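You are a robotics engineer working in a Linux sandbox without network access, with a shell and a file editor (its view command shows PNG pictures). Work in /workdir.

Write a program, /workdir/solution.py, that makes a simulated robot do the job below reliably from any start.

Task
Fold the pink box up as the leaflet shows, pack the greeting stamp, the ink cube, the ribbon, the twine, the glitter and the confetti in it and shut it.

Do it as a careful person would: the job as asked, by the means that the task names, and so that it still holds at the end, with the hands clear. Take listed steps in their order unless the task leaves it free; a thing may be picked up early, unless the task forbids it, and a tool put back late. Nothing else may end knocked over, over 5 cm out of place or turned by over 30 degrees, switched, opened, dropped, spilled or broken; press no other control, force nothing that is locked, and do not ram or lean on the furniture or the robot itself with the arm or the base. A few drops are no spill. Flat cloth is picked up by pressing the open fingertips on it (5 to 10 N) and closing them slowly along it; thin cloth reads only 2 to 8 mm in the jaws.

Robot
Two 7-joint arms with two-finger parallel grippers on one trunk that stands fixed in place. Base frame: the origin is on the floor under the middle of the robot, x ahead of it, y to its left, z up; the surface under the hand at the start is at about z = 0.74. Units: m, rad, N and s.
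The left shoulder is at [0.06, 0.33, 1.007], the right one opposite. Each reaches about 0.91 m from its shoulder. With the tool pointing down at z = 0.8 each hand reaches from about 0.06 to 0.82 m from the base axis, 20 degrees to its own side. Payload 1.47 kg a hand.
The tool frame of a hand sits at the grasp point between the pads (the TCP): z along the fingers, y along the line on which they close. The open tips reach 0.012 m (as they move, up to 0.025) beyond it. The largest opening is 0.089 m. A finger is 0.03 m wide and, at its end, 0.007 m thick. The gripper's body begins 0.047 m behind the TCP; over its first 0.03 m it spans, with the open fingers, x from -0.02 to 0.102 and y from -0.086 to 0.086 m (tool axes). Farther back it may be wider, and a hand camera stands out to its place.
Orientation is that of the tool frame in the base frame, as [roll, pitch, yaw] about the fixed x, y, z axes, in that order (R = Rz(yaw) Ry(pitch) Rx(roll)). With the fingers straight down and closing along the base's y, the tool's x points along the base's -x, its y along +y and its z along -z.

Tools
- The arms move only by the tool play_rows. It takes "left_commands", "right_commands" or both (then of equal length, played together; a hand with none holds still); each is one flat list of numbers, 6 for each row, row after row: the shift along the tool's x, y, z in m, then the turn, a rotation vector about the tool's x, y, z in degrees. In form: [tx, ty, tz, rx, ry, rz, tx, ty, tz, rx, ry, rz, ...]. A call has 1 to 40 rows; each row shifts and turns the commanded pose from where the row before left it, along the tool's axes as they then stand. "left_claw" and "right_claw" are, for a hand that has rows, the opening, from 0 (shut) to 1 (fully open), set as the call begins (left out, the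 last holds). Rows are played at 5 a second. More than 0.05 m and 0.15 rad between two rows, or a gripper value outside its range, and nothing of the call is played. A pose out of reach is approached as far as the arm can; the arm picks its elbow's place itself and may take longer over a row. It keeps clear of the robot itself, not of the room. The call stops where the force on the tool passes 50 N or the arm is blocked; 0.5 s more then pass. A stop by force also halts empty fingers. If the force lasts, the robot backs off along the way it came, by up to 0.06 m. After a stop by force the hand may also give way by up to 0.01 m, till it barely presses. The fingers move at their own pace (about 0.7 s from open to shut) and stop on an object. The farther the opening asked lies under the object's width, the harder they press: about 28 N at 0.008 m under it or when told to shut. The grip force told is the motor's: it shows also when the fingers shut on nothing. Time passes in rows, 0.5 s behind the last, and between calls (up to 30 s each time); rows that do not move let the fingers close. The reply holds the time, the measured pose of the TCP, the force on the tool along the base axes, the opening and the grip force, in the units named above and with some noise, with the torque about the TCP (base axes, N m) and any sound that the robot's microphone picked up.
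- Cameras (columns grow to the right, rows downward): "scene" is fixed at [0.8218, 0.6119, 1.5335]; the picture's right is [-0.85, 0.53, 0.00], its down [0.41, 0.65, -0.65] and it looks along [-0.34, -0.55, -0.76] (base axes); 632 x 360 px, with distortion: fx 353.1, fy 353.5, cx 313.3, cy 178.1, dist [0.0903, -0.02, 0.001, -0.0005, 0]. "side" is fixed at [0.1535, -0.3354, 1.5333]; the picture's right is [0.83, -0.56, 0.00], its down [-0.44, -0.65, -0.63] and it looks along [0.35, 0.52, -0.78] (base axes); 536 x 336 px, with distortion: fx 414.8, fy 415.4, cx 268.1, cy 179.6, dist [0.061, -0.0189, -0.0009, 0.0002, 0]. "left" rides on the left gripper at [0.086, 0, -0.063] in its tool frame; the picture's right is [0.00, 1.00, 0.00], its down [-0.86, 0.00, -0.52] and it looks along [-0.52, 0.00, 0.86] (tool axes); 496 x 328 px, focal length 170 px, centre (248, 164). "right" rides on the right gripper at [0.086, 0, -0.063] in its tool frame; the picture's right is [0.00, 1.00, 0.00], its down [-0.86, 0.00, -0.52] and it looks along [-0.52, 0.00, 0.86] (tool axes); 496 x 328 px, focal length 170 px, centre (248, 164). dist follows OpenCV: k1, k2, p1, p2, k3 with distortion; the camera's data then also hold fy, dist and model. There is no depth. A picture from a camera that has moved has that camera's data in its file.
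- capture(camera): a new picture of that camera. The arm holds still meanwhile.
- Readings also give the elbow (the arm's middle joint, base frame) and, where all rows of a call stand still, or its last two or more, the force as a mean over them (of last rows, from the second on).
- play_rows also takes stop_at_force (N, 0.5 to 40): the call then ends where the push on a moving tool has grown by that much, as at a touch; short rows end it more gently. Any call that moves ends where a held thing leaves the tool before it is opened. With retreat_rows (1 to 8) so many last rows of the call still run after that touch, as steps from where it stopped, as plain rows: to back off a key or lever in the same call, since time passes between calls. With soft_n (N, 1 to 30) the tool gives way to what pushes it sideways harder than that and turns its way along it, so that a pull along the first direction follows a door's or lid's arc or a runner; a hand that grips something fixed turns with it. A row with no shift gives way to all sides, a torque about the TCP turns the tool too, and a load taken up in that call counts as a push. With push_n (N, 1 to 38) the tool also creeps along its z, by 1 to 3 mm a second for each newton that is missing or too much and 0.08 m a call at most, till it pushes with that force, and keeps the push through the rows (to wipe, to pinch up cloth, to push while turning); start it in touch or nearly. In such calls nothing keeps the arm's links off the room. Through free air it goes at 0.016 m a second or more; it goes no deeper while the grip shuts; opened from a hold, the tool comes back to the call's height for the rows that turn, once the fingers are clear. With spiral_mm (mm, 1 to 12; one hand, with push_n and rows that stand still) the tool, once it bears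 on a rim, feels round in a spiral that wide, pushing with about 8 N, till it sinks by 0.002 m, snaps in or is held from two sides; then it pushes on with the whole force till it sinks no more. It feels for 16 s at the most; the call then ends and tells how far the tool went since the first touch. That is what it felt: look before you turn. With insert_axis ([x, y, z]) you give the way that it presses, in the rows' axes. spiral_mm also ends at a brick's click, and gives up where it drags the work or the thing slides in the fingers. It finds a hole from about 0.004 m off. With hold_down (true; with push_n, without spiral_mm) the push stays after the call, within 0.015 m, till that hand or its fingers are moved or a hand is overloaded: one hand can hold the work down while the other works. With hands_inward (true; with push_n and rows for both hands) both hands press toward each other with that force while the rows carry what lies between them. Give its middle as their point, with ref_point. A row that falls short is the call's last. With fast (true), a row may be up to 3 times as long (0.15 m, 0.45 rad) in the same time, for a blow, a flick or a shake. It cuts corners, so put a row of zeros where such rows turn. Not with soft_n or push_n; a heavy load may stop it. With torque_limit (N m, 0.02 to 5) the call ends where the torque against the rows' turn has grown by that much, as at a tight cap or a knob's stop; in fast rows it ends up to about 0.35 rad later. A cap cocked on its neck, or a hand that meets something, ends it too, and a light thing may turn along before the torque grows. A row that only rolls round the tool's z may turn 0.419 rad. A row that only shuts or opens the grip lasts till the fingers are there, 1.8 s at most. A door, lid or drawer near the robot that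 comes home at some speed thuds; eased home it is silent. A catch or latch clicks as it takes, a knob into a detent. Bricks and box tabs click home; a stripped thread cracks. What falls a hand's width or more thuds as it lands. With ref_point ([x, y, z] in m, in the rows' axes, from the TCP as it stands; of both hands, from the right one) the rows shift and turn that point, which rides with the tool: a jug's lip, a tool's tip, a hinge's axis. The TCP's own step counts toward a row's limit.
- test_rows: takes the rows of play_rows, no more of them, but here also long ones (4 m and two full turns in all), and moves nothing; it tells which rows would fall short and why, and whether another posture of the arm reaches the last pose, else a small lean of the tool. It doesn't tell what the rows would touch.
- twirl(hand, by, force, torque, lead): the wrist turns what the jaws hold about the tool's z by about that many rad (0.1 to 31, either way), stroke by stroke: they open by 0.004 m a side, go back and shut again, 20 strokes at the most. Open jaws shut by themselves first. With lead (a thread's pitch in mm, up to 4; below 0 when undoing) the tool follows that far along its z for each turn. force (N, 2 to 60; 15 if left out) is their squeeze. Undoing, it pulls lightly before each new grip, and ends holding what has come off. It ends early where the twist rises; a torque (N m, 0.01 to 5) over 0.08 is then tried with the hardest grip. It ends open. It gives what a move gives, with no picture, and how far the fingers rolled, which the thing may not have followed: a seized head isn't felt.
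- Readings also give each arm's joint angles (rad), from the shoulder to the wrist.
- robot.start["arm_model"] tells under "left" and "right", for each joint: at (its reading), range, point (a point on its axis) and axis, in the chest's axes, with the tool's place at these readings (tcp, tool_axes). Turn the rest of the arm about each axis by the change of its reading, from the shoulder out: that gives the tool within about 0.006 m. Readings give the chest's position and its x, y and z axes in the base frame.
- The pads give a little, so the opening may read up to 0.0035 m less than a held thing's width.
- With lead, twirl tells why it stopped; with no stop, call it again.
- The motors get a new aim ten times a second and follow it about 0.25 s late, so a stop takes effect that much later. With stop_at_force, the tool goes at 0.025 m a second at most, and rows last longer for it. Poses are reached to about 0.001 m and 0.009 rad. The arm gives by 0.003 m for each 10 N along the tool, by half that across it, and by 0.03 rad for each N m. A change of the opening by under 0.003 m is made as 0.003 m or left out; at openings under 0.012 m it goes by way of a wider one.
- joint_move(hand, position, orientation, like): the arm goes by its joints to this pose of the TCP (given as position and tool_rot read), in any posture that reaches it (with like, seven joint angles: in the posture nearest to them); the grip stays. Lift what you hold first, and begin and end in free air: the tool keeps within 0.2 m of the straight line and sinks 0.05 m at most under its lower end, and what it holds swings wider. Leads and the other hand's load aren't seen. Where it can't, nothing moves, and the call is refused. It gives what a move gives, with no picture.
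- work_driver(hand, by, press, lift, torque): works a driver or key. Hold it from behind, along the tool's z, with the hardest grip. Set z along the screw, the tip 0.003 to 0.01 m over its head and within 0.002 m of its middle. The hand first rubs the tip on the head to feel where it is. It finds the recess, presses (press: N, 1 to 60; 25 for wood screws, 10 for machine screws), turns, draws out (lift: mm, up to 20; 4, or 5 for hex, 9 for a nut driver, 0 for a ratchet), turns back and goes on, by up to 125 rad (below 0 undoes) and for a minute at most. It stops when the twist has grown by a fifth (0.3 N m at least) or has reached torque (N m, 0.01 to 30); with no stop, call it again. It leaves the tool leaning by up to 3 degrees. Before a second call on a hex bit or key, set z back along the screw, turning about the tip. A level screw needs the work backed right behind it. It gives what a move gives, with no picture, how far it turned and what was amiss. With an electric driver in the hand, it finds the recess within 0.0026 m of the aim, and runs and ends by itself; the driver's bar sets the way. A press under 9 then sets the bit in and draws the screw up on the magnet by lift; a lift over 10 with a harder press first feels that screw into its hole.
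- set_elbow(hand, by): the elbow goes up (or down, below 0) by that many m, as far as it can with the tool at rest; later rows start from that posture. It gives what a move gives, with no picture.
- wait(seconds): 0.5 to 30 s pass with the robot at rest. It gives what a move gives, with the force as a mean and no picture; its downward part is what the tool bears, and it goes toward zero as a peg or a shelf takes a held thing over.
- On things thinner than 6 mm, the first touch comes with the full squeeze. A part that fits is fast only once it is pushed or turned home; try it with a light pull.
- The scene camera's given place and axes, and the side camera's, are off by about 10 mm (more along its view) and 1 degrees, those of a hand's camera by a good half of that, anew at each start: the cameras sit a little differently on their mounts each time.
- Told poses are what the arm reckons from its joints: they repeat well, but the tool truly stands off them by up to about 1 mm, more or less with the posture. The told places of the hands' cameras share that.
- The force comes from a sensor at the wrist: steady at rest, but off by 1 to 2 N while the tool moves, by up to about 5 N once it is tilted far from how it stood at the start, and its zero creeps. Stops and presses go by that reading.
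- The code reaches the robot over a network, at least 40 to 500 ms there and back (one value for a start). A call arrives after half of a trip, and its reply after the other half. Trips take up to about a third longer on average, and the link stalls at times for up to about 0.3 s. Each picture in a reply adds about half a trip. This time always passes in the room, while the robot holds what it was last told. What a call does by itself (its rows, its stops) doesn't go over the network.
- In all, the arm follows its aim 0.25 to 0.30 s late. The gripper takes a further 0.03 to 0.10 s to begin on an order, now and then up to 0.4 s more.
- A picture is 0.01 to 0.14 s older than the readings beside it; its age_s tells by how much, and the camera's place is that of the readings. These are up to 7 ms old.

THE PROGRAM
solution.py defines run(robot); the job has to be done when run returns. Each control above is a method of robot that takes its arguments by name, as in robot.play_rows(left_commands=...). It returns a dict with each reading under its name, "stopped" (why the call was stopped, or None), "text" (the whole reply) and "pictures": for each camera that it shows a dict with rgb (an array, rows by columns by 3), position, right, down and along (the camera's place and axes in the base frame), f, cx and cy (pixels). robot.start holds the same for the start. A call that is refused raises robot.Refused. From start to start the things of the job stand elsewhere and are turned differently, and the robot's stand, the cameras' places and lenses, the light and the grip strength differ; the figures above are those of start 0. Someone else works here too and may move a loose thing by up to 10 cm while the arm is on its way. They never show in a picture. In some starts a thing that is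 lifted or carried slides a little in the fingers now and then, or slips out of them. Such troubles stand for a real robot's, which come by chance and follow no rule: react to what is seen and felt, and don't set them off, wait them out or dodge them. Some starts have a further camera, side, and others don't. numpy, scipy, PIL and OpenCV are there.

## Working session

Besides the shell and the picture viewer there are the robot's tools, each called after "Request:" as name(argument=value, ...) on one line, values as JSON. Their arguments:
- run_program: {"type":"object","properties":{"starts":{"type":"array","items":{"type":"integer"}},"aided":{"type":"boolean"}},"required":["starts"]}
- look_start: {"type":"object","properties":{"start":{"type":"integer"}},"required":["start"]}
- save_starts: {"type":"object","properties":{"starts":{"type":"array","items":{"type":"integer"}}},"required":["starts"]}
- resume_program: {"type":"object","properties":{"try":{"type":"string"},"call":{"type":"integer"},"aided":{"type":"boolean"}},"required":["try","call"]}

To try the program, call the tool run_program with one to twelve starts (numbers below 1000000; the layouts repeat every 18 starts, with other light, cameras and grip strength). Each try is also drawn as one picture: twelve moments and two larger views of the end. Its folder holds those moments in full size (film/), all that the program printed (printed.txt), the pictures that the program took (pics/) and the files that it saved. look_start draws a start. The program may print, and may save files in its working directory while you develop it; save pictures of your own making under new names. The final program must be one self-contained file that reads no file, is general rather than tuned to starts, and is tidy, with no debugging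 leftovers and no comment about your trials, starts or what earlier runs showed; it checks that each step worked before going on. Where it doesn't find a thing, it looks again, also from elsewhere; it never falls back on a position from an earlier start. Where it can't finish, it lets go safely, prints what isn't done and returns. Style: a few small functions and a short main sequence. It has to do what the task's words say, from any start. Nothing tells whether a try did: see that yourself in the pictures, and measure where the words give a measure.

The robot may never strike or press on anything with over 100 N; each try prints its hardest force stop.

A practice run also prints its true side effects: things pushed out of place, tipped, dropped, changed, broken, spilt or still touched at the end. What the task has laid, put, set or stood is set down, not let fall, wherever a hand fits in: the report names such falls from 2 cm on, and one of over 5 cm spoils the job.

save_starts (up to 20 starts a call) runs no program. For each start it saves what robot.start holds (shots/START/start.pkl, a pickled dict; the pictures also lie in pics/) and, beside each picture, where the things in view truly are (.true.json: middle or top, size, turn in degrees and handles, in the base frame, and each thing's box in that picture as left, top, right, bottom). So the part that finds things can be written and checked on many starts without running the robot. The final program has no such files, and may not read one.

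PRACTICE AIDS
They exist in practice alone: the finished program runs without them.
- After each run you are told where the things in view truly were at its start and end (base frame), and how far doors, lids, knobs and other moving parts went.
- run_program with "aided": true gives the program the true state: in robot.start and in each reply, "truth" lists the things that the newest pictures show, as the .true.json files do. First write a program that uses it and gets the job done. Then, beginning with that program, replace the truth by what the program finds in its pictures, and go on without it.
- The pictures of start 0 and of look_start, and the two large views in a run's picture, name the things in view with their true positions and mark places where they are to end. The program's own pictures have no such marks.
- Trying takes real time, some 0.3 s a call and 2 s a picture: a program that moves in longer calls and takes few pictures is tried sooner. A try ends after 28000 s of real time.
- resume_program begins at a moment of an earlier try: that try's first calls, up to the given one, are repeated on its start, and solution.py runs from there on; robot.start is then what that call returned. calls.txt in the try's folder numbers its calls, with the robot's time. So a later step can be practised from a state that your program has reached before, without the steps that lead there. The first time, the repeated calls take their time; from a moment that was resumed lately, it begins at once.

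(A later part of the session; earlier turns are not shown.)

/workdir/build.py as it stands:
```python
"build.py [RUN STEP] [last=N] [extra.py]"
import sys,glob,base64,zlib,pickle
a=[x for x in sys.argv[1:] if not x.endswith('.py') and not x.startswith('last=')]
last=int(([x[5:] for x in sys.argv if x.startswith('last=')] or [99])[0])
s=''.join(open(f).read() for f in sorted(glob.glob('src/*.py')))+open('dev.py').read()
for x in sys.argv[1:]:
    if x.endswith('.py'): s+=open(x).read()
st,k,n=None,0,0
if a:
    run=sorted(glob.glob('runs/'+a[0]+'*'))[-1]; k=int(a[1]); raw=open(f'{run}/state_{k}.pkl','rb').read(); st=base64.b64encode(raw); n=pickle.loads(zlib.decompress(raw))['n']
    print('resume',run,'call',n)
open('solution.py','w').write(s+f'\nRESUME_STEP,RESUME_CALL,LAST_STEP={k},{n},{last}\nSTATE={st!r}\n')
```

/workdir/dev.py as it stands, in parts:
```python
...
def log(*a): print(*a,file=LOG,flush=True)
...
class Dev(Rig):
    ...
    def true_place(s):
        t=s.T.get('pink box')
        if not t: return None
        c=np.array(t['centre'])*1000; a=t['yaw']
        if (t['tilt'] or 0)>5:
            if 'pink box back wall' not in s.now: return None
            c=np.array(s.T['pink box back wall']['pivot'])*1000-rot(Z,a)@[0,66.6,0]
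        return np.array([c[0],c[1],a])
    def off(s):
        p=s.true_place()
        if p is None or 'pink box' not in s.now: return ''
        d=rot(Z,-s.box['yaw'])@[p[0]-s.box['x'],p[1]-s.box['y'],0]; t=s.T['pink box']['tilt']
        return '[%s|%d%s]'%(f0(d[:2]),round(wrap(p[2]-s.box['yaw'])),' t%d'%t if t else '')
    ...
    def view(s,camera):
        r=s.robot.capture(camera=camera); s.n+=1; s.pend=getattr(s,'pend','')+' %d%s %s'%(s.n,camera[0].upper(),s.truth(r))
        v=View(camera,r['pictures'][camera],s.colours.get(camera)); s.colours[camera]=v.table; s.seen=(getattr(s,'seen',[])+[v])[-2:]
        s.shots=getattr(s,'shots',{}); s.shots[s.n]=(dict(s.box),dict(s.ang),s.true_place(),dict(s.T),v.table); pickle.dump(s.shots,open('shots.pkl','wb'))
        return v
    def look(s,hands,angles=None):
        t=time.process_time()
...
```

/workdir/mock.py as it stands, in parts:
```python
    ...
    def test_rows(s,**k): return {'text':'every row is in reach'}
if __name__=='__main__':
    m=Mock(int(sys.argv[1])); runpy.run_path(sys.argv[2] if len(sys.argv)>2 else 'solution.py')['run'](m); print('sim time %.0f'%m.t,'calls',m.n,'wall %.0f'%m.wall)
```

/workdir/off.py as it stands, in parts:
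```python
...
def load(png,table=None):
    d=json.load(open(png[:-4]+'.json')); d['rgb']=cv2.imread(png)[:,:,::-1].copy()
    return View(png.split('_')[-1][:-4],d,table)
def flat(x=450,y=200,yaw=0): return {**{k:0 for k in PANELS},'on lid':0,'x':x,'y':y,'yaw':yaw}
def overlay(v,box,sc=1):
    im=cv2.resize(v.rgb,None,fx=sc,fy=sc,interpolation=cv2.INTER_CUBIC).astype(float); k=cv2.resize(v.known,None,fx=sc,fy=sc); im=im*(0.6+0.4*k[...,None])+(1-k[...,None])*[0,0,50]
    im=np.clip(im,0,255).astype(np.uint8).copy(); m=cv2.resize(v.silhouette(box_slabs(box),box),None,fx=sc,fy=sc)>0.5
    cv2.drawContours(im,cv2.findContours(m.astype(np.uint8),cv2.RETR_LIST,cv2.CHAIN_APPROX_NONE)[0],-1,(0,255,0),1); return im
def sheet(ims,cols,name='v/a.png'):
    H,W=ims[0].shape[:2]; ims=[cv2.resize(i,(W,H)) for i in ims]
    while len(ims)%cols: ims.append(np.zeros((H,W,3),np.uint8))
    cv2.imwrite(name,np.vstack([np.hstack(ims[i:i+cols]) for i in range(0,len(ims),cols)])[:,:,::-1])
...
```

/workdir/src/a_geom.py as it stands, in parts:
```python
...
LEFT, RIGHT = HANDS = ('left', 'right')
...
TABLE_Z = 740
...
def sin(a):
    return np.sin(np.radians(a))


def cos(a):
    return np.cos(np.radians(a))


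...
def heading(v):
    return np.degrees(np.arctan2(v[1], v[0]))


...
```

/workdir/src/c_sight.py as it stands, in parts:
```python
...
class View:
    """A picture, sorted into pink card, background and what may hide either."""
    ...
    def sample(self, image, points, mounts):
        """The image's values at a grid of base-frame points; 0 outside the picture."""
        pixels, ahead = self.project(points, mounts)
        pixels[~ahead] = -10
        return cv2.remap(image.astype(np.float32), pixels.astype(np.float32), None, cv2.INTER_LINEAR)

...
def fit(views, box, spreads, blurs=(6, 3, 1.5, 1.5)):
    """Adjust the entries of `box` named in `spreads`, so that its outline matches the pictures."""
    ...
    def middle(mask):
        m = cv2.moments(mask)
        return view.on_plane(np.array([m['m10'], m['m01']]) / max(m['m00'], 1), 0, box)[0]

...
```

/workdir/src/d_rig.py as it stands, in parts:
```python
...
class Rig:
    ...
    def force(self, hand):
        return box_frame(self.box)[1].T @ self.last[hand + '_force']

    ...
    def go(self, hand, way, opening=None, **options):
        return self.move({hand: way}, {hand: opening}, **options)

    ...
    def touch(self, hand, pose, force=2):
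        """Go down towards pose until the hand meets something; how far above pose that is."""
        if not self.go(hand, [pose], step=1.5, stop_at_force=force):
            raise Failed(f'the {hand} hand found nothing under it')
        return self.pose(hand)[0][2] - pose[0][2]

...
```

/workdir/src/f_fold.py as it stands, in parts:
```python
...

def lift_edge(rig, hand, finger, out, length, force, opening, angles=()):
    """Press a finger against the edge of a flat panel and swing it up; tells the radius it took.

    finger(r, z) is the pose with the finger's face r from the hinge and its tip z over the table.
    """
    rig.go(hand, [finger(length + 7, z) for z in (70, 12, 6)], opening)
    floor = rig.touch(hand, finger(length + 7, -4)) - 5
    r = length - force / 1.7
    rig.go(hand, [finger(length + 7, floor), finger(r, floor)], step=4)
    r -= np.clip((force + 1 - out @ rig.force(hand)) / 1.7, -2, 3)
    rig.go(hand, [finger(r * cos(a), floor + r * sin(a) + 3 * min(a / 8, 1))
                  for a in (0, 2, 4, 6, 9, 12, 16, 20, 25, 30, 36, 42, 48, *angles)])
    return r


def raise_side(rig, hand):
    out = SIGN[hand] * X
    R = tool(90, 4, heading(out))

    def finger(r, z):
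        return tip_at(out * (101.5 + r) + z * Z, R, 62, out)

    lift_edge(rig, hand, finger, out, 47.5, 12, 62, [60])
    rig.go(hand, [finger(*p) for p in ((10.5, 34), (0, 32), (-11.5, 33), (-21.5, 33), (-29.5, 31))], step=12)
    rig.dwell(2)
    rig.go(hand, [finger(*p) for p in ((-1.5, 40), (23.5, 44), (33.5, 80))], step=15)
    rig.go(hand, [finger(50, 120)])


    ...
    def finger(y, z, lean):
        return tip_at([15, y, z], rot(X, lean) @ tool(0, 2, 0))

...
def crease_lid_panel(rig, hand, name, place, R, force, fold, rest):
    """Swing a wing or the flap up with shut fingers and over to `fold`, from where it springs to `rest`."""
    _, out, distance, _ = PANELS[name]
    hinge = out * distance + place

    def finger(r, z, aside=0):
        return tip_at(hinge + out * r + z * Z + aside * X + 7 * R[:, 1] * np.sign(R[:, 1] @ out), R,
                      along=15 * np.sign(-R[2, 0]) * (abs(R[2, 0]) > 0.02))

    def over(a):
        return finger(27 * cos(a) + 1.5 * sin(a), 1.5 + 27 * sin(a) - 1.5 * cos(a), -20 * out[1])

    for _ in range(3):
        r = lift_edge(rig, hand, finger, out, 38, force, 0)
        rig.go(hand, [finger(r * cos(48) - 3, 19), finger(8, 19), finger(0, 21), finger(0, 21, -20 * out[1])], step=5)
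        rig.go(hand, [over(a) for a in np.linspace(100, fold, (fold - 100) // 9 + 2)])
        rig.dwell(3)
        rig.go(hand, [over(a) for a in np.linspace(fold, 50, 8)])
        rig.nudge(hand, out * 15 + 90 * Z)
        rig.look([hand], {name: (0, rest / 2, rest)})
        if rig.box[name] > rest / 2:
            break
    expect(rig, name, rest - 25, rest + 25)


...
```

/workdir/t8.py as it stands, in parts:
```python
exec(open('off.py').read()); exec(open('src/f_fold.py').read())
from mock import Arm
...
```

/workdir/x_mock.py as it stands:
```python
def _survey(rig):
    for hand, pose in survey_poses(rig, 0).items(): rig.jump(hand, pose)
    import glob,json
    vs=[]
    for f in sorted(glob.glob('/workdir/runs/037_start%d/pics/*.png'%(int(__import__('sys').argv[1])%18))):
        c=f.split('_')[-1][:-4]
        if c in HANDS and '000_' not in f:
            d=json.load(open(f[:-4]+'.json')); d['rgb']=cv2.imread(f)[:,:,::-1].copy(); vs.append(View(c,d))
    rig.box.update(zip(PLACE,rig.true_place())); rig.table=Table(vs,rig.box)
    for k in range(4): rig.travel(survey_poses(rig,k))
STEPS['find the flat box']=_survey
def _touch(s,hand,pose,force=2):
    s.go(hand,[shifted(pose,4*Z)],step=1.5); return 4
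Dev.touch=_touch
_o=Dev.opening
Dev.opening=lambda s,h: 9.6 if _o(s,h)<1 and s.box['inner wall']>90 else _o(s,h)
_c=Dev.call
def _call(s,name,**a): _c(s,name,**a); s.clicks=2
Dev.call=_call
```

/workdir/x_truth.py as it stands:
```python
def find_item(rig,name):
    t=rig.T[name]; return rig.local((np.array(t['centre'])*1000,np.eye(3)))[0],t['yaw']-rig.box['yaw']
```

```bash
cd /workdir; cat runs/039_start22/log.txt; cat > ov.py <<'E'
"ov.py RUN n1,n2.. [cols]: overlay of the believed box on the looks"
import sys
exec(open('/workdir/off.py').read())
def shots(run):
    run=sorted(glob.glob('/workdir/runs/'+run+'*'))[-1]; S=pickle.load(open(run+'/shots.pkl','rb'))
    fs=[f for f in sorted(glob.glob(run+'/pics/*.png')) if f.split('_')[-1][:-4] in HANDS and '000_' not in f]
    fs=[f for f in fs if os.path.exists(f[:-4]+'.json')]
    return {n:(f,*S[n]) for n,f in zip(sorted(S),fs)}
if __name__=='__main__':
    S=shots(sys.argv[1]); ims=[]
    for n in map(int,sys.argv[2].split(',')):
        f,box,ang,place,T,tab=S[n]; v=load(f,tab); im=overlay(v,box)[::-1,::-1].copy() if len(sys.argv)<5 else v.rgb[::-1,::-1].copy()
        im=np.clip(im*min(2,0.42/(im.mean()/255)),0,255).astype(np.uint8); cv2.putText(im,'%d %s'%(n,v.camera),(3,14),0,0.5,(0,255,0),1); ims.append(im)
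    sheet(ims,int(sys.argv[3]) if len(sys.argv)>3 else 3)
E
ls runs/039_start22/pics/*.png; python3 ov.py 039 16,17,22 3
```

```text
== 2 fold the left side (call 14, t=24) at 465,192,-88 [0,-2|0]
15 L -130,-1,141 q-0.2,-0.1,0.3,2.4,0.0,0.9,0.0 R 48,0,114 w0 q0.6,0.5,0.2,1.8,0.1,0.7,2.2 [0,-2|0]
  look  4L  5R  7L  8R  10L  11R  13L  14R  16R  17L  d0 [0,-2|0] mis 0.016 0.4s
18 R 48,0,12
19 R 48,0,7 STOP
20 R 48,0,7 e-5,5,12 F-3,3,12
21 R 48,0,7 e-5,5,12 F4,-4,29
  look  22L  d0 [0,-2|0] mis 0.029 0.2s
23 L -125,1,9 w62
24 L -125,1,3 STOP
25 L -117,0,2 e-5,0,0 F-10,0,1 [0,-1|0]
26 L -95,0,41 e-4,0,3 F-8,-3,7 ls=57
27 L -71,1,48 F-2,1,-2 ls=83 [0,-1|0 t1] STOP stopped in row 4 (left hand): the force on the tool passed its limit a
FAILED Failed('a move was stopped (stopped in row 4 (left hand): the force on the tool passed its limit at 50 N (the readings are from after the stop); the commanded pose is now the measured one)') 
runs/039_start22/pics/018_right.png
runs/039_start22/pics/021_right.png
runs/039_start22/pics/022_left.png
runs/039_start22/pics/028_left.png
runs/039_start22/pics/036_scene.png
runs/039_start22/pics/037_left.png
runs/039_start22/pics/038_right.png
```

View /workdir/v/a.png

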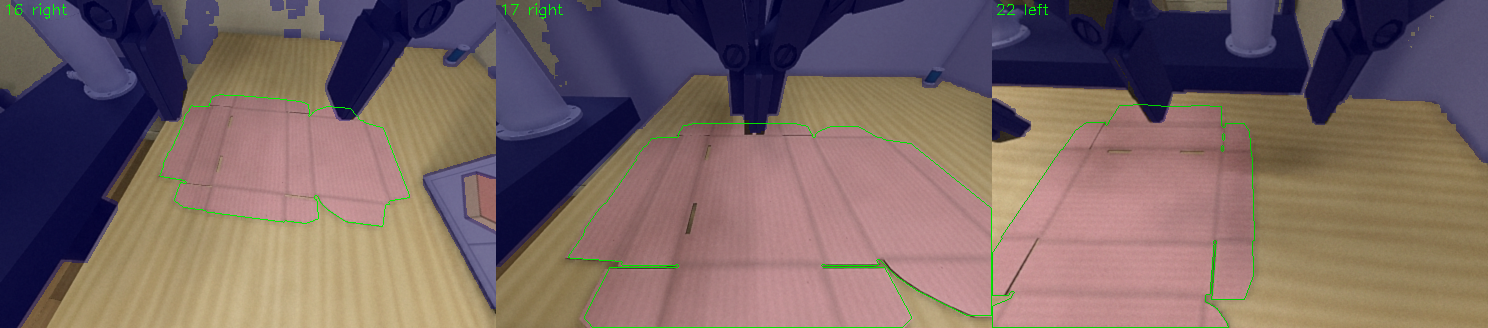

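```bash
cd /workdir; python3 - <<'E'
s=open('src/f_fold.py').read()
a=s.index("def lift_edge"); b=s.index("def raise_side")
s=s[:a]+'''def lift_edge(rig, hand, finger, out, length, force, opening):
    """Press a fingertip against the edge of a flat panel and swing it up, then take it lower and stand it upright.

    finger(r, z) is the pose with the finger's face r from the hinge and its tip z over the table.
    """
    rig.go(hand, [finger(length + 7, z) for z in (70, 12, 6)], opening)
    floor = rig.touch(hand, finger(length + 7, -4)) - 5
    r = length - force / 1.7
    rig.go(hand, [finger(length + 7, floor), finger(r, floor)], step=4)
    r -= np.clip((force + 1 - out @ rig.force(hand)) / 1.7, -2, 3)
    rig.go(hand, [finger(r * cos(a), floor + r * sin(a) + 3 * min(a / 8, 1))
                  for a in (0, 2, 4, 6, 9, 12, 16, 20, 25, 30, 36, 42, 48, 55)])
    rig.go(hand, [finger(0.8 * length, 0.8 * length), finger(length + 7, 20), finger(length + 7, floor + 3)], step=12)
    rig.go(hand, [finger((length - 4) * cos(a), floor + max(length * sin(a) - 11, 2)) for a in range(13, 91, 7)], step=6)


'''+s[b:]
s=s.replace("""47.5, 12, 62, [60])
    rig.go(hand, [finger(*p) for p in ((10.5, 34), (0, 32), (-11.5, 33), (-21.5, 33), (-29.5, 31))], step=12)""","""47.5, 12, 62)
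    rig.go(hand, [finger(*p) for p in ((-11.5, 34), (-21.5, 33), (-29.5, 31))], step=12)""")
s=s.replace("""        r = lift_edge(rig, hand, finger, out, 38, force, 0)
        rig.go(hand, [finger(r * cos(48) - 3, 19), finger(8, 19), finger(0, 21), finger(0, 21, -20 * out[1])], step=5)
        rig.go(hand, [over(a) for a in np.linspace(100, fold, (fold - 100) // 9 + 2)])
""","""        lift_edge(rig, hand, finger, out, 38, force, 0)
        rig.go(hand, [over(a) for a in np.linspace(90, fold, (fold - 90) // 9 + 2)], step=6)
""")
open('src/f_fold.py','w').write(s)
s=open('dev.py').read()
a=s.index("        s.shots=getattr"); b=s.index("        return v\n")
s=s[:a]+"        pickle.dump((camera,dict(r['pictures'][camera]),dict(s.box),dict(s.ang),s.true_place(),dict(s.T),v.table),open('shot_%03d.pkl'%s.n,'wb'))\n"+s[b:]
s=s.replace("s.pend=getattr(s,'pend','')+' %d%s %s'","s.pend=getattr(s,'pend','')[-30:]+' %d%s %s'")
open('dev.py','w').write(s)
open('ov.py','w').write('''"ov.py RUN n1,n2.. [cols] [raw]: overlay of the believed box on the looks"
import sys
exec(open('/workdir/off.py').read())
def rundir(run): return sorted(glob.glob('/workdir/runs/'+run+'*'))[-1]
def shot(run,n):
    c,p,box,ang,place,T,tab=pickle.load(open(rundir(run)+'/shot_%03d.pkl'%n,'rb')); return View(c,p,tab),box,ang,place,T
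def pretty(im,text):
    im=im[::-1,::-1].copy(); im=np.clip(im*min(2,0.42/(im.mean()/255)),0,255).astype(np.uint8); cv2.putText(im,text,(3,14),0,0.5,(0,255,0),1); return im
if __name__=='__main__':
    ims=[]
    for n in map(int,sys.argv[2].split(',')):
        v,box,*_=shot(sys.argv[1],n); ims.append(pretty(overlay(v,box) if len(sys.argv)<5 else v.rgb,'%d %s'%(n,v.camera)))
    sheet(ims,int(sys.argv[3]) if len(sys.argv)>3 else 3)
''')
E
python3 build.py x_truth.py x_mock.py; python3 mock.py 22 | tail -2; rm -f shot_*.pkl state_*.pkl; python3 build.py 038 2 x_truth.py
```

```text
DONE
sim time 510 calls 263 wall 465
resume runs/038_start22 call 14
```

Request:
resume_program(try="038_start22", call=14, aided=true)

```text
start 22: the program ran to its end; ended at 569 s after 281 calls; force stops 0; side effects: none; picture: runs/040_start22/film.png
truly, at the start (base frame, m): pink box middle [0.463, 0.192, 0.741], turned -88.0 degrees; greeting stamp middle [0.481, -0.356, 0.757], turned 9.0 degrees; pink box inside top [0.465, 0.192, 0.743], turned -88.0 degrees; ink cube middle [0.571, -0.346, 0.757], turned -5.0 degrees; ribbon middle [0.472, -0.178, 0.757], turned -6.0 degrees; twine middle [0.564, -0.173, 0.757], turned 12.0 degrees; glitter middle [0.474, -0.268, 0.757], turned 10.0 degrees; confetti middle [0.566, -0.263, 0.757], turned -4.0 degrees; pink box right side middle [0.468, 0.067, 0.741], turned to 0.0 degrees (shut 90.0, open 0.0); pink box right back ear middle [0.557, 0.07, 0.741], turned to 0.0 degrees (shut 90.0, open 0.0); pink box back wall middle [0.554, 0.195, 0.741], turned to -0.0 degrees (shut 90.0, open 0.0); pink box right front ear middle [0.375, 0.064, 0.741], turned to -0.0 degrees (shut 90.0, open 0.0); pink box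 front wall middle [0.373, 0.189, 0.741], turned to -0.0 degrees (shut 90.0, open 0.0); pink box right lid wing middle [0.645, 0.084, 0.741], turned to 0.0 degrees (shut 90.0, open 0.0); pink box wall top middle [0.346, 0.188, 0.741], turned to -0.0 degrees (shut 90.0, open 0.0); pink box lid middle [0.639, 0.198, 0.741], turned to -0.0 degrees (shut 90.0, open 0.0)
truly, at the end (base frame, m): pink box middle [0.405, 0.179, 0.741], turned -86.0 degrees; greeting stamp middle [0.385, 0.171, 0.752], turned 4.0 degrees; pink box inside top [0.407, 0.179, 0.743], turned -86.0 degrees; ink cube middle [0.517, -0.315, 0.757], turned -23.0 degrees; ribbon middle [0.38, 0.234, 0.752], turned -6.0 degrees; twine middle [0.438, 0.119, 0.752], turned 12.0 degrees; glitter middle [0.389, 0.115, 0.752], turned 10.0 degrees; confetti middle [0.428, 0.244, 0.752], turned -4.0 degrees; pink box wall top middle [0.342, 0.174, 0.789], turned to 82.0 degrees (shut 90.0, open 0.0); pink box lid flap middle [0.611, 0.192, 0.856], turned to 60.5 degrees (shut 90.0, open 0.0); pink box front wall middle [0.338, 0.174, 0.765], turned to 89.4 degrees (shut 90.0, open 0.0); pink box inner wall middle [0.345, 0.175, 0.766], turned to 97.1 degrees (shut 90.0, open 0.0); pink box right front ear middle [0.346, 0.102, 0.766], turned to 89.6 degrees (shut 90.0, open 0.0); pink box left front ear middle [0.337, 0.247, 0.766], turned to 89.6 degrees (shut 90.0, open 0.0); pink box lid middle [0.561, 0.189, 0.802], turned to -0.8 degrees (shut 90.0, open 0.0); pink box right side middle [0.411, 0.077, 0.765], turned to 88.8 degrees (shut 90.0, open 0.0)
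truly, parts that move: pink box right side turns from 90 (shut) to 0 (open) degrees: 0 at the start, 0 to 130.3 on the way, 88.8 at the end; pink box right back ear turns from 90 (shut) to 0 (open) degrees: 0 at the start, 0 to 172 on the way, 89.5 at the end; pink box back wall turns from 90 (shut) to 0 (open) degrees: -0 at the start, -0 to 83.6 on the way, 34.5 at the end; pink box right front ear turns from 90 (shut) to 0 (open) degrees: -0 at the start, -0 to 101.7 on the way, 89.6 at the end; pink box front wall turns from 90 (shut) to 0 (open) degrees: -0 at the start, -0 to 90.4 on the way, 89.4 at the end; pink box right lid wing turns from 90 (shut) to 0 (open) degrees: 0 at the start, 0 to 147.8 on the way, 84.6 at the end; pink box wall top turns from 90 (shut) to 0 (open) degrees: -0 at the start, -0 to 98.4 on the way, 82 at the end; pink box lid turns from 90 (shut) to 0 (open) degrees: -0 at the start, -0.8 to 0.1 on the way, -0.8 at the end
FAILED 11 shut the lid the box does not look as it should call 292
```

```bash
cd /workdir; sed -n '8,$p' runs/040_start22/log.txt | awk '/^== 3/{p=0} /^== 4/{p=1} /^== 2/{p=1} NR==1{p=1} p' | cut -c1-150 | grep -v "^[0-9]* wait$" | sed -n '1,400p' | awk '/^== 10/{exit} {print}'
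```

```text
  look  22L  d1 [0,-2|0] mis 0.030 0.2s
23 L -125,-1,9 w62
24 L -125,-1,3 STOP
25 L -116,1,2 e-5,1,0 F-10,-1,1
26 L -98,1,39 e-5,1,2 F-9,-2,5 ls=52 [0,-1|0]
27 L -125,1,5 ls=23
28 L -71,0,38 F-4,0,-1 ls=90
29 L -42,1,34 F-3,0,1 ls=134
31 L -104,1,82 ls=75
32 L -120,1,122
  look  33L  d1 [-1,-1|0] mis 0.031 left side:76 0.2s
34 L -159,107,8 w49
35 L -94,59,9 w49 lbe=119 ls=81
36 L -91,51,8 F-3,1,-1 w26 lbe=138 ls=89
37 L -95,46,9 e-1,2,1 F-3,3,-1 w17 lbe=155 [-1,-2|0]
38 L -100,42,8 F-3,1,0 w8 lbe=171
39 L -92,47,7 F-2,-2,0 w23 lbe=147
40 L -95,87,8 w49 lbe=92 ls=75 [-1,-1|0]
41 L -95,87,78
42 L -159,-105,8 w49
43 L -88,-73,8 w49 lfe=102 ls=83
44 L -115,-111,8 w49 lfe=52 ls=74
45 L -115,-112,78
46 R 47,0,7 e0,1,-4 F3,-3,10
47 R 48,-1,26 e1,0,-9
48 R 48,-1,86
49 L -129,0,131
  look  50L  51R  d1 [0,-1|0] mis 0.018 left back ear:94 left front ear:50 0.6s
== 4 start the front crease (call 88, t=160) at 465,193,-88 [0,-1|0]
89 L -106,-2,114 w36 R 107,-3,115 w36 q0.5,0.8,0.3,1.2,0.0,1.5,0.7
  look  90L  91R  d1 [0,-2|0] mis 0.009 0.4s
92 L -106,-4,14 R 105,-3,15
93 L -102,-3,14 w12 R 102,-4,13 w12 ls=83 rs=84
94 L -102,-3,8 [0,-1|0] STOP
95 L -102,-3,9 w3 R 102,-3,14 w3 ls=90 rs=90
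96 L -102,-3,9 q-0.5,1.2,1.0,1.4,2.4,-1.4,-2.5 R 101,-3,15 F0,0,3 q1.1,1.0,-0.7,1.2,0.8,1.5,0.3 fw=18 lfe=80 rfe=81
97 R 102,-4,14 w40 rfe=51 rs=73 [0,0|0]
98 R 102,-4,104
99 L -101,-3,8 e0,0,11 F-2,-5,23
100 L -101,-3,8 e0,0,11 F-2,-5,28
== 5 roll the front wall over (call 100, t=184) at 466,193,-88 [0,0|0]
101 R 16,-189,100 w0 q2.3,0.7,-1.2,2.0,0.6,0.8,2.4
  look  102R  d3 [0,-2|-1] mis 0.021 front wall:19 0.2s
103 R 15,-187,8
104 R 16,-73,86 fw=89 iw=5 lfe=90 rfe=91 wt=5 [1,-1|0]
105 R 14,-31,20 e-1,6,5 F-1,5,6 q1.5,0.9,-0.8,1.5,0.8,1.0,2.0 iw=47 rs=90 wt=98 [1,0|0]
  look  107L  108R  d1 [1,0|1] mis 0.006 0.4s
109 R 15,-32,16 e0,5,4 F0,4,5 iw=52
110 R 15,-33,7 e0,5,3 F0,3,4 iw=58
111 R 15,-35,4 e0,6,5 F-1,6,6
112 R 15,-35,4 e0,6,11 F3,3,15 iw=60
113 R 15,-35,3 e0,7,10 F7,-2,26
== 6 lock the front wall (call 113, t=209) at 468,193,-88 [1,0|1]
114 L -101,-4,8 e0,0,-4 F1,4,-4 [0,-1|1]
115 L -101,-4,8 e0,0,-4 w30
116 L -102,-5,35
117 L -102,-5,93
118 L -202,-46,203 [-1,-1|1]
119 L -176,-50,200 q-0.5,-0.4,0.3,2.4,0.3,1.1,1.3
120 L -82,-50,98 w46
  look  121L  d2 [-2,-2|0] mis 0.063 0.2s
122 L -67,-50,11 q-0.3,0.1,0.5,2.7,0.3,0.4,1.5
123 L -67,-50,5 STOP
124 L -67,-56,5 F-1,-3,2 w28
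125 L -67,-57,5 F-2,-3,1 w26 iw=66 wt=94
126 L -67,-59,6 w21 iw=83 wt=83 [-2,-1|0]
127 L -67,-61,5 F-1,-1,2 w16 iw=98 wt=73
128 L -67,-64,5 F-2,-3,4 w10 iw=109
129 L -67,-64,5 w20 iw=102 wt=77
130 L -66,-57,6 w30
131 L -66,-58,71
132 L -66,-61,60 w0
133 L -66,-61,53 iw=98 wt=81 STOP heard: click, click
134 L -66,-61,83
135 L -170,-59,170 q-0.4,-0.4,0.3,2.5,0.3,1.0,1.3
136 R 13,-38,4 e-1,4,-3 F0,2,6 [-1,-3|0]
137 R 14,-42,24 e0,1,-8 [-1,-4|0]
138 R 14,-42,83
== 7 raise the back wall (call 138, t=254) at 469,192,-87 [-1,-4|0]
139 R 160,-60,170 q1.7,0.3,-1.0,1.9,0.3,1.1,2.1
140 L -101,-63,171
141 L -77,-64,115 w40
  look  142L  d4 [0,-1|1] mis 0.021 0.2s
143 L -31,-62,17 q0.1,0.0,0.0,2.7,0.9,0.6,-2.2
144 L -30,-62,16 w10 [0,2|1]
145 L -23,-135,17 [5,-71|2]
146 L -31,78,134 F1,4,3 q-0.1,1.2,0.1,0.9,0.6,2.4,-1.0 bw=83 [2,7|1 t86]
148 L -31,-8,109 q-0.0,0.4,0.0,2.0,0.5,1.6,-1.5
149 L -30,-7,109 w35
150 L -65,46,156 F0,3,0
== 8 crease the wings and the flap (call 150, t=281) at 395,185,-86 
151 L -130,151,202 R 189,-41,200
152 L -31,191,113 w0 q0.1,0.3,-0.1,2.0,0.4,0.9,1.5 R 151,196,130 q1.0,0.9,-0.7,1.2,0.6,1.3,0.3 bw=39 [2,3|1 t39]
  look  153L  154R  d6 [0,0|0 t39] mis 0.018 0.4s
155 L -31,193,12
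156 L -31,193,7 STOP
157 L -31,192,6 e1,6,12 F2,1,17
158 L -31,192,6 e1,6,12 F1,-4,29
  look  159R  d2 [-2,0|0 t39] mis 0.020 0.2s
160 R 150,194,7 w0
161 R 149,194,0 STOP
162 R 142,196,0 e6,1,1 F7,-3,6
163 R 131,196,25 e10,1,0 F12,-3,5 rlw=42
164 R 150,195,1 rlw=16
165 R 108,197,26 e3,2,0 F3,1,1 rlw=94 [-2,1|0 t39]
166 R 82,196,15 e2,1,1 F3,-1,3 rlw=147 [-3,1|0 t39]
168 R 123,195,21 rlw=85
169 R 139,195,112
  look  170R  d2 [-3,0|-1 t39] mis 0.022 right wing:91 0.2s
171 L -32,192,7 e-1,0,-3 F-1,-1,6
172 L -30,191,29 e0,-1,-6
173 L -31,192,88
174 L -151,195,130 R 9,170,112 w0 q0.6,0.8,0.1,1.3,0.4,0.8,-2.8
  look  175R  176L  d2 [-1,0|0 t39] mis 0.019 0.3s
177 R 9,170,11
178 R 9,170,5 STOP
179 R 11,169,4 e-4,5,11 F-4,4,10 [0,-1|0 t38]
180 R 11,169,4 e-4,4,11 F5,-6,28 [0,-1|0 t39]
  look  181L  d1 [-1,-1|0 t39] mis 0.027 0.2s
182 L -149,194,6 w0
183 L -150,194,0 STOP
184 L -143,196,0 e-7,1,1 F-9,-1,4
185 L -130,195,27 e-9,1,2 F-11,-2,6 llw=47
186 L -150,195,2 llw=20
187 L -108,196,25 e-3,1,-1 F-4,1,-1 llw=99
188 L -82,196,15 F-3,-1,3 llw=150
190 L -123,196,21 llw=86
191 L -138,195,110
  look  192L  d1 [-1,-1|0 t39] mis 0.031 left wing:88 0.2s
193 L -60,291,99
194 L -8,289,8 w0
195 L -8,288,2 [-1,-1|0 t38] STOP
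196 L -7,280,4 e0,6,3 F1,12,0 lf=3 [-1,-1|0 t39]
197 L -7,265,31 e0,6,5 F0,9,4 lf=51
198 L -8,289,3 lf=22 [-1,-1|0 t38]
199 L -7,246,29 e0,2,1 F0,4,0 lf=97
200 L -26,239,31 e1,3,1 F1,3,0 lf=106
202 L -27,263,24 lf=72
203 L -27,278,114 lf=61
  look  204L  d2 [-1,1|0 t38] mis 0.029 flap:63 0.2s
205 R 8,173,4 e0,1,-4 F4,-5,12 [-2,2|0 t38]
206 R 9,171,19 e0,-1,-14 [-2,3|0 t38]
207 R 9,172,79
== 9 set the tray down (call 207, t=402) at 397,182,-85 [-2,3|0 t38]
208 L -100,201,199 R 190,-60,170 q0.7,-0.1,0.1,2.2,0.0,1.0,-2.4
  look  209L  d3  mis 0.033 back wall:34 0.2s
210 L -76,25,168 w40 q-0.1,0.2,0.0,2.0,0.4,1.6,-1.6
  look  211L  d4  mis 0.017 0.2s
212 L -32,-31,86 F0,3,0 [-1,-3|0 t38]
213 L -31,-32,85 w10 bw=36 [-1,5|0 t34]
214 L -31,-63,15 q0.1,-0.1,0.2,2.9,1.1,0.5,-2.2 [0,0|0]
215 L -28,-60,16 [4,3|-1]
216 L -31,-63,16 w35 [1,0|0]
217 L -77,-63,115
  look  218L  d3 [-2,-1|0] mis 0.013 back wall:31 0.2s
```

```bash
cd /workdir; awk '/^== 10/{p=1} p' runs/040_start22/log.txt | cut -c1-150 | head -34;  tail -6 runs/040_start22/log.txt | cut -c1-200
```

```text
== 10 pack the supplies (call 218, t=421) at 406,177,-86 [-2,-1|0]
219 L -200,60,200 q-0.6,-0.2,0.3,2.3,0.3,1.1,-0.3
220 R 452,55,180 w89
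222 R 527,38,170 w52 q0.0,-0.1,-0.1,2.3,-0.0,1.0,2.3
223 R 538,37,123 w52
225 R 537,36,13
226 R 537,36,10 w28
227 R 537,35,80 gre(537,37,87)
228 R 64,-16,85 q0.4,0.5,0.5,1.8,-0.3,0.9,-1.4 gre(64,-15,92)
229 R 4,-23,85 gre(4,-22,92)
231 R 4,-22,13 gre(4,-21,20)
232 R 4,-22,5 gre(4,-21,13) STOP
233 R 4,-22,6 w35
234 R 5,-23,95
235 R 534,129,120 e1,2,-3 w58 q-0.4,0.3,0.4,2.0,-0.1,0.9,-3.0
237 R 534,128,15 ink(505,84,18)
238 R 534,128,11 w28 ink(499,75,17)
239 R 534,127,80
240 R -5,29,83 q0.5,0.8,0.6,1.4,-0.4,1.1,-2.0
242 R -4,27,16
243 R -4,27,3 STOP
244 R -4,27,4 w41
245 R -2,26,94
246 R 361,40,124 w72 q-0.2,0.0,0.6,2.3,-0.0,0.8,-2.9
248 R 358,40,16
249 R 359,41,11 w47
250 R 359,40,80 rib(358,39,87)
251 R -59,-22,86 q0.7,0.8,0.6,1.3,-0.5,1.1,-1.9 rib(-59,-23,92)
253 R -59,-21,14 rib(-58,-22,20)
254 R -59,-22,6 rib(-59,-22,13) STOP
255 R -59,-22,7 w55
256 R -58,-22,96
257 R 361,133,124 w72 q-0.2,0.3,0.6,1.9,-0.2,0.9,-2.8
259 R 361,133,17
288 R -63,27,8 w47 [-2,-1|0]
289 R -63,27,98
== 11 shut the lid (call 289, t=562) at 406,177,-86 [-2,-1|0]
290 L 1,260,186 w69 q0.1,0.9,0.3,0.7,-0.2,1.8,1.9 R 1,-89,123 w0 q0.9,0.3,0.3,2.0,-0.7,0.8,-1.5
  LOOK FAILED  269R  274R  280R  285R  291L  292R  [-2,-1|0] mis 0.132
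FAILED Failed('the box does not look as it should') 
```

```bash
cd /workdir; ls runs/040_start22/shot_2[2-9]*; python3 ov.py 040 221,224,230,236,247,269,280,285,292 3 raw
```

```text
runs/040_start22/shot_221.pkl
runs/040_start22/shot_224.pkl
runs/040_start22/shot_230.pkl
runs/040_start22/shot_236.pkl
runs/040_start22/shot_241.pkl
runs/040_start22/shot_247.pkl
runs/040_start22/shot_252.pkl
runs/040_start22/shot_258.pkl
runs/040_start22/shot_263.pkl
runs/040_start22/shot_269.pkl
runs/040_start22/shot_274.pkl
runs/040_start22/shot_280.pkl
runs/040_start22/shot_285.pkl
runs/040_start22/shot_291.pkl
runs/040_start22/shot_292.pkl
```

View /workdir/v/a.png

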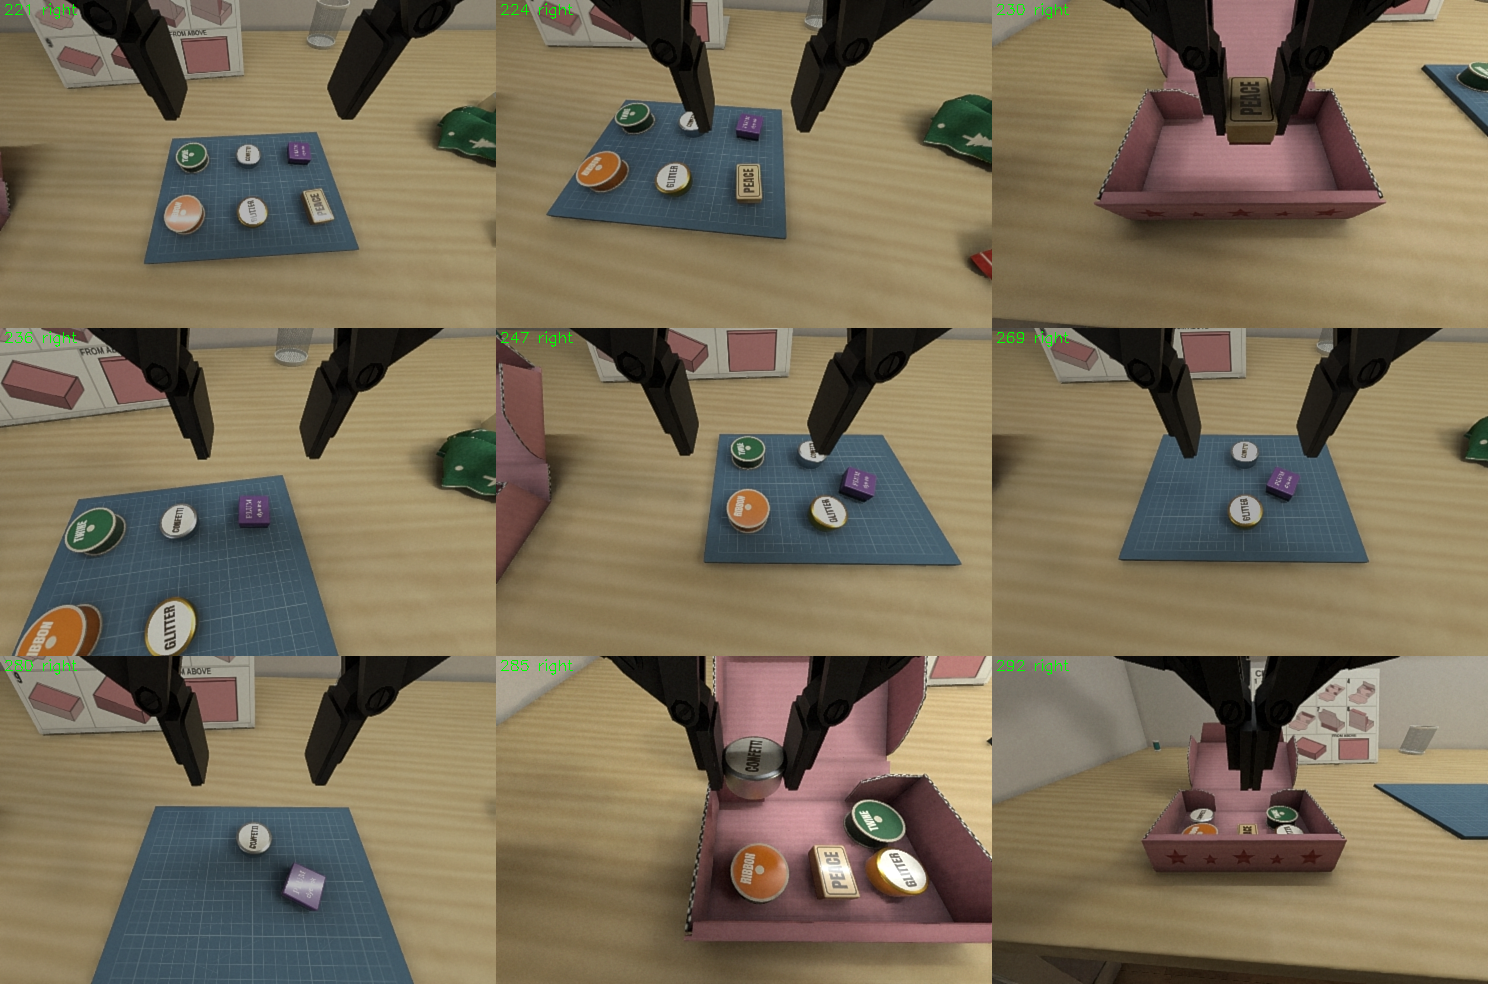

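```bash
cd /workdir; cat > t10.py <<'E'
exec(open('/workdir/ov.py').read().split("if __name__")[0])
NAMES=['greeting stamp','ink cube','ribbon','twine','glitter','confetti']
def cases():
    out=[]
    for n in range(9):
        T={t['name']:t for f in glob.glob(f'shots/{n}/pics/*.true.json') for t in json.load(open(f))['things']}
        fs=[f for f in sorted(glob.glob(f'runs/037_start{n}/pics/*.png')) if f.split('_')[-1][:-4] in HANDS and '000_' not in f]
        vs=[load(f) for f in fs]; box=fit(vs,flat(*LAY[n]),{'x':50,'y':50,'yaw':10,**MOUNT(HANDS)},(6,3,1.5,1.5))
        for v in vs:
            if v.camera==RIGHT: out.append((n,v,box,T))
    for n in (221,224,236,247,258,269,280):
        v,box,ang,place,T=shot('040',n); out.append((n,v,box,T))
    return out
if __name__=='__main__':
    C=cases(); pickle.dump([(n,v.__dict__,b,T) for n,v,b,T in C],open('v/items.pkl','wb'))
    for name in NAMES:
        rows=[]
        for n,v,box,T in C:
            if name not in T: continue
            c=np.array(T[name]['centre'])*1000
            if c[2]<756 or np.linalg.norm((c-v.position)[:2])>1.0*(v.position[2]-767): continue
            g=np.insert(np.indices((61,61)).transpose(1,2,0)*1.+c[:2]-30,2,767,2); r=np.hypot(*(np.indices((61,61))-30))
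            m,b,br=(v.sample(k,g,box) for k in (v.magenta,v.blue,v.bright)); y=-b-0.65*m
            if (br[r<22]<35).mean()>0.3: continue
            R=T[name]['size'][1]*500; i=r<R-2; ring=(r>R-2)&(r<R+3)
            rows.append([m[i].mean(),y[i].mean(),np.percentile(y[ring],85),y[r<R+2].mean()])
        rows=np.array(rows); print(name,len(rows),*[np.round(np.percentile(rows[:,k],[0,15,50,85,100]),2).tolist() for k in range(3)])
E
python3 t10.py
```

```text
greeting stamp 25 [-0.02, -0.0, 0.03, 0.08, 0.09] [-0.21, -0.13, -0.04, 0.01, 0.04] [-0.15, -0.07, -0.02, 0.01, 0.08]
ink cube 31 [0.32, 0.48, 0.76, 0.85, 0.92] [-0.77, -0.7, -0.65, -0.51, -0.38] [-0.67, -0.62, -0.56, -0.47, -0.36]
ribbon 25 [-0.12, -0.02, 0.08, 0.18, 0.23] [-0.17, -0.12, 0.14, 0.23, 0.35] [-0.19, -0.13, -0.08, -0.03, 0.19]
twine 30 [-0.54, -0.48, -0.35, -0.14, 0.07] [-0.26, -0.17, -0.06, -0.0, 0.04] [-0.21, -0.19, -0.14, -0.06, 0.0]
glitter 32 [0.04, 0.1, 0.11, 0.13, 0.17] [-0.29, -0.26, -0.24, -0.2, -0.18] [-0.16, -0.08, 0.01, 0.24, 0.42]
confetti 31 [0.07, 0.12, 0.13, 0.15, 0.16] [-0.32, -0.29, -0.26, -0.23, -0.22] [-0.33, -0.31, -0.29, -0.27, -0.25]
```

```bash
cd /workdir; cat > src/g_pack.py <<'E'
# ---------------------------------------------------------------- the supplies

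# name: (width in the jaws, length, turns that look alike, colour of the top, place in the box)
ITEMS = {'greeting stamp': (28, 44, 180, (-0.1, 0.2), (4, -22)),
         'ink cube': (34, 34, 90, (0.6, -0.4), (-4, 27)),
         'ribbon': (48, 48, 0, (-0.05, 0.4), (-59, -22)),
         'twine': (48, 48, 0, (-0.5, 0.2), (59, 27)),
         'glitter': (40, 40, 0, (-0.02, 0.07), (63, -22)),
         'confetti': (40, 40, 0, (0, -0.02), (-63, 27))}
WHITE = np.array([0.13, -0.25])
ITEM_HEIGHT, BOARD_HEIGHT = 19, 8


def top_kernels(name, yaw):
    """Masks for an item's top: its face, and its rim weighted by the direction in which that runs."""
    width, length, symmetry = ITEMS[name][:3]
    dx, dy = np.indices((61, 61)) - 30.
    if symmetry:
        u, v = np.abs(dx * cos(yaw) + dy * sin(yaw)) - length / 2, np.abs(dy * cos(yaw) - dx * sin(yaw)) - width / 2
        outside, normal = np.maximum(u, v), yaw + 90 * (v > u)
    else:
        outside, normal = np.hypot(dx, dy) - width / 2, heading([dx, dy])
    rim, face = np.exp(-outside ** 2), outside < 1
    return face / face.sum(), rim * cos(2 * normal) / rim.sum(), rim * sin(2 * normal) / rim.sum()


def locate(view, mounts, name, middle, radius, height):
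    """The best match near `middle` for an item whose top is that high: its score, place and yaw."""
    offsets = np.indices((2 * radius + 61,) * 2).transpose(1, 2, 0) - radius - 30.
    grid = np.insert(offsets + middle[:2], 2, TABLE_Z + height, 2)
    picture = cv2.GaussianBlur(view.sample(np.log(view.rgb + 25.), grid, mounts), (0, 0), 1)
    gx, gy = np.gradient(picture, axis=(0, 1))
    strength = (gx ** 2 + gy ** 2).sum(2) + 0.07 ** 2
    edges = (gx ** 2 - gy ** 2).sum(2) / strength, 2 * (gx * gy).sum(2) / strength
    colours = view.sample(np.dstack([view.magenta, -view.blue - 0.65 * view.magenta]), grid, mounts) - WHITE
    symmetry, tint = ITEMS[name][2], np.array(ITEMS[name][3])
    seen = cv2.filter2D(colours, -1, top_kernels(name, 0)[0])
    depth = np.clip(seen @ tint / (tint @ tint), 0.5, 1.3)  # glare washes the colour out
    penalty = np.linalg.norm(seen - depth[..., None] * tint, axis=2) + (np.linalg.norm(offsets, axis=2) > radius)
    matches = []
    for yaw in range(0, symmetry or 1, 4):
        score = sum(cv2.filter2D(e, -1, k) for e, k in zip(edges, top_kernels(name, yaw)[1:])) - penalty
        matches.append((score.max(), grid[np.unravel_index(score.argmax(), score.shape)], yaw))
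    return max(matches, key=lambda match: match[0])


E
cat > t11.py <<'E'
exec(open('/workdir/t10.py').read().split("if __name__")[0]); exec(open('src/g_pack.py').read())
import sys
def mk(d): v=View.__new__(View); v.__dict__.update(d); return v
C=[(n,mk(d),b,T) for n,d,b,T in pickle.load(open('v/items.pkl','rb'))]
for name in NAMES:
    good=[];bad=[];t=time.time();k=0
    for i,(n,v,box,T) in enumerate(C):
        if name not in T: continue
        c=np.array(T[name]['centre'])*1000; mid=np.mean([np.array(T[m]['centre'])*1000 for m in NAMES if m in T and T[m]['centre'][2]>.756],0)
        if np.linalg.norm((mid-v.position)[:2])>0.8*(v.position[2]-767): continue
        s,p,yaw=locate(v,box,name,mid,170,27); k+=1
        e=np.linalg.norm((p-c)[:2]); sym=ITEMS[name][2]; ey=(yaw-T[name]['yaw']+sym/2)%sym-sym/2 if sym else 0
        if e<8: good.append((s,e,abs(ey)))
        else:
            near=min(NAMES,key=lambda m:np.linalg.norm(np.array(T[m]['centre'])*1000-p) if m in T else 999)
            bad.append('%d/%d:%.2f(true %.2f)%s%d'%(i,n,s,locate(v,box,name,c,4,27)[0],near[:3],np.linalg.norm((np.array(T[near]['centre'])*1000-p)[:2])))
    g=np.array(good); print(name,len(g),'%.2fs'%((time.time()-t)/k),*[np.round(np.percentile(g[:,k],[0,15,50,85,100]),2).tolist() for k in range(3)],'\n   ',*bad)
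E
python3 t11.py
```

```text
Traceback (most recent call last):
  File "/workdir/t11.py", line 1, in <module>
    exec(open('/workdir/t10.py').read().split("if __name__")[0]); exec(open('src/g_pack.py').read())
    ~~~~^^^^^^^^^^^^^^^^^^^^^^^^^^^^^^^^^^^^^^^^^^^^^^^^^^^^^^^^
  File "<string>", line 1
    exec(open('/workdir/ov.py').read().split("
                                             ^
SyntaxError: unterminated string literal (detected at line 1)
```

```bash
cd /workdir; sed -i "1s/.*/exec(open('\/workdir\/ov.py').read().split('if __name__')[0]); exec(open('src\/g_pack.py').read()); NAMES=list(ITEMS)/" t11.py; python3 t11.py
```

```text
greeting stamp 23 0.92s [0.55, 0.75, 0.77, 0.8, 0.84] [0.47, 0.9, 1.2, 2.69, 5.5] [0.0, 0.0, 1.0, 1.0, 2.0] 
    10/2:0.37(true -0.00)gli67 11/2:0.36(true -0.00)ink72 15/3:0.39(true -0.00)gre73 27/6:0.50(true -0.00)rib11 38/236:0.41(true -0.00)gli4 39/247:0.39(true -0.00)con58 40/258:0.38(true -0.00)twi125 41/269:0.44(true -0.00)con122 42/280:0.41(true -0.00)ink107
ink cube 26 0.51s [0.37, 0.49, 0.61, 0.7, 0.75] [0.17, 0.5, 1.59, 2.85, 3.89] [0.0, 0.0, 1.0, 1.0, 2.0] 
    3/0:0.05(true -0.62)gre31 10/2:0.16(true -0.62)gli1 11/2:-0.02(true -0.62)twi42 12/3:0.39(true 0.38)ink9 23/5:0.16(true -0.62)gli0 27/6:0.05(true -0.62)rib44
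ribbon 25 0.10s [0.33, 0.65, 0.78, 0.86, 0.89] [0.33, 0.61, 1.3, 2.06, 2.63] [0.0, 0.0, 0.0, 0.0, 0.0] 
    3/0:0.16(true -0.05)gre65 11/2:0.61(true -0.10)twi0 15/3:0.27(true -0.10)twi1 21/5:0.34(true -0.10)twi3 40/258:0.47(true -0.10)gli4 41/269:0.36(true -0.10)gli4 42/280:0.20(true -0.10)con5
twine 26 0.10s [0.51, 0.63, 0.77, 0.82, 0.85] [0.24, 0.67, 1.67, 3.55, 5.02] [0.0, 0.0, 0.0, 0.0, 0.0] 
    3/0:0.10(true -0.19)gre16 22/5:0.59(true 0.04)rib0 26/6:0.61(true 0.17)rib1 27/6:0.16(true -0.19)rib0 41/269:0.33(true -0.19)gli4 42/280:0.18(true -0.19)con5
glitter 18 0.10s [0.75, 0.8, 0.82, 0.84, 0.86] [0.17, 0.77, 1.47, 2.28, 3.44] [0.0, 0.0, 0.0, 0.0, 0.0] 
    3/0:0.37(true 0.12)gre6 5/1:0.82(true 0.78)con2 9/2:0.85(true 0.81)con1 11/2:0.21(true -0.19)twi1 12/3:0.76(true 0.74)con1 13/3:0.69(true 0.68)con2 15/3:0.68(true -0.19)con0 16/4:0.82(true 0.76)con3 17/4:0.74(true 0.71)con1 21/5:0.79(true 0.22)con0 25/6:0.81(true 0.80)con2 27/6:0.22(true -0.04)rib17 38/236:0.84(true 0.77)con0 42/280:0.83(true -0.19)con1
confetti 24 0.09s [0.71, 0.78, 0.84, 0.85, 0.86] [0.47, 0.94, 1.39, 2.66, 4.06] [0.0, 0.0, 0.0, 0.0, 0.0] 
    1/0:0.79(true 0.77)gli2 3/0:0.30(true -0.29)gre6 4/1:0.84(true 0.76)gli2 10/2:0.77(true 0.28)gli0 11/2:0.19(true 0.00)twi43 23/5:0.79(true -0.03)gli1 27/6:0.18(true -0.29)rib44 39/247:0.73(true 0.46)gli1
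```

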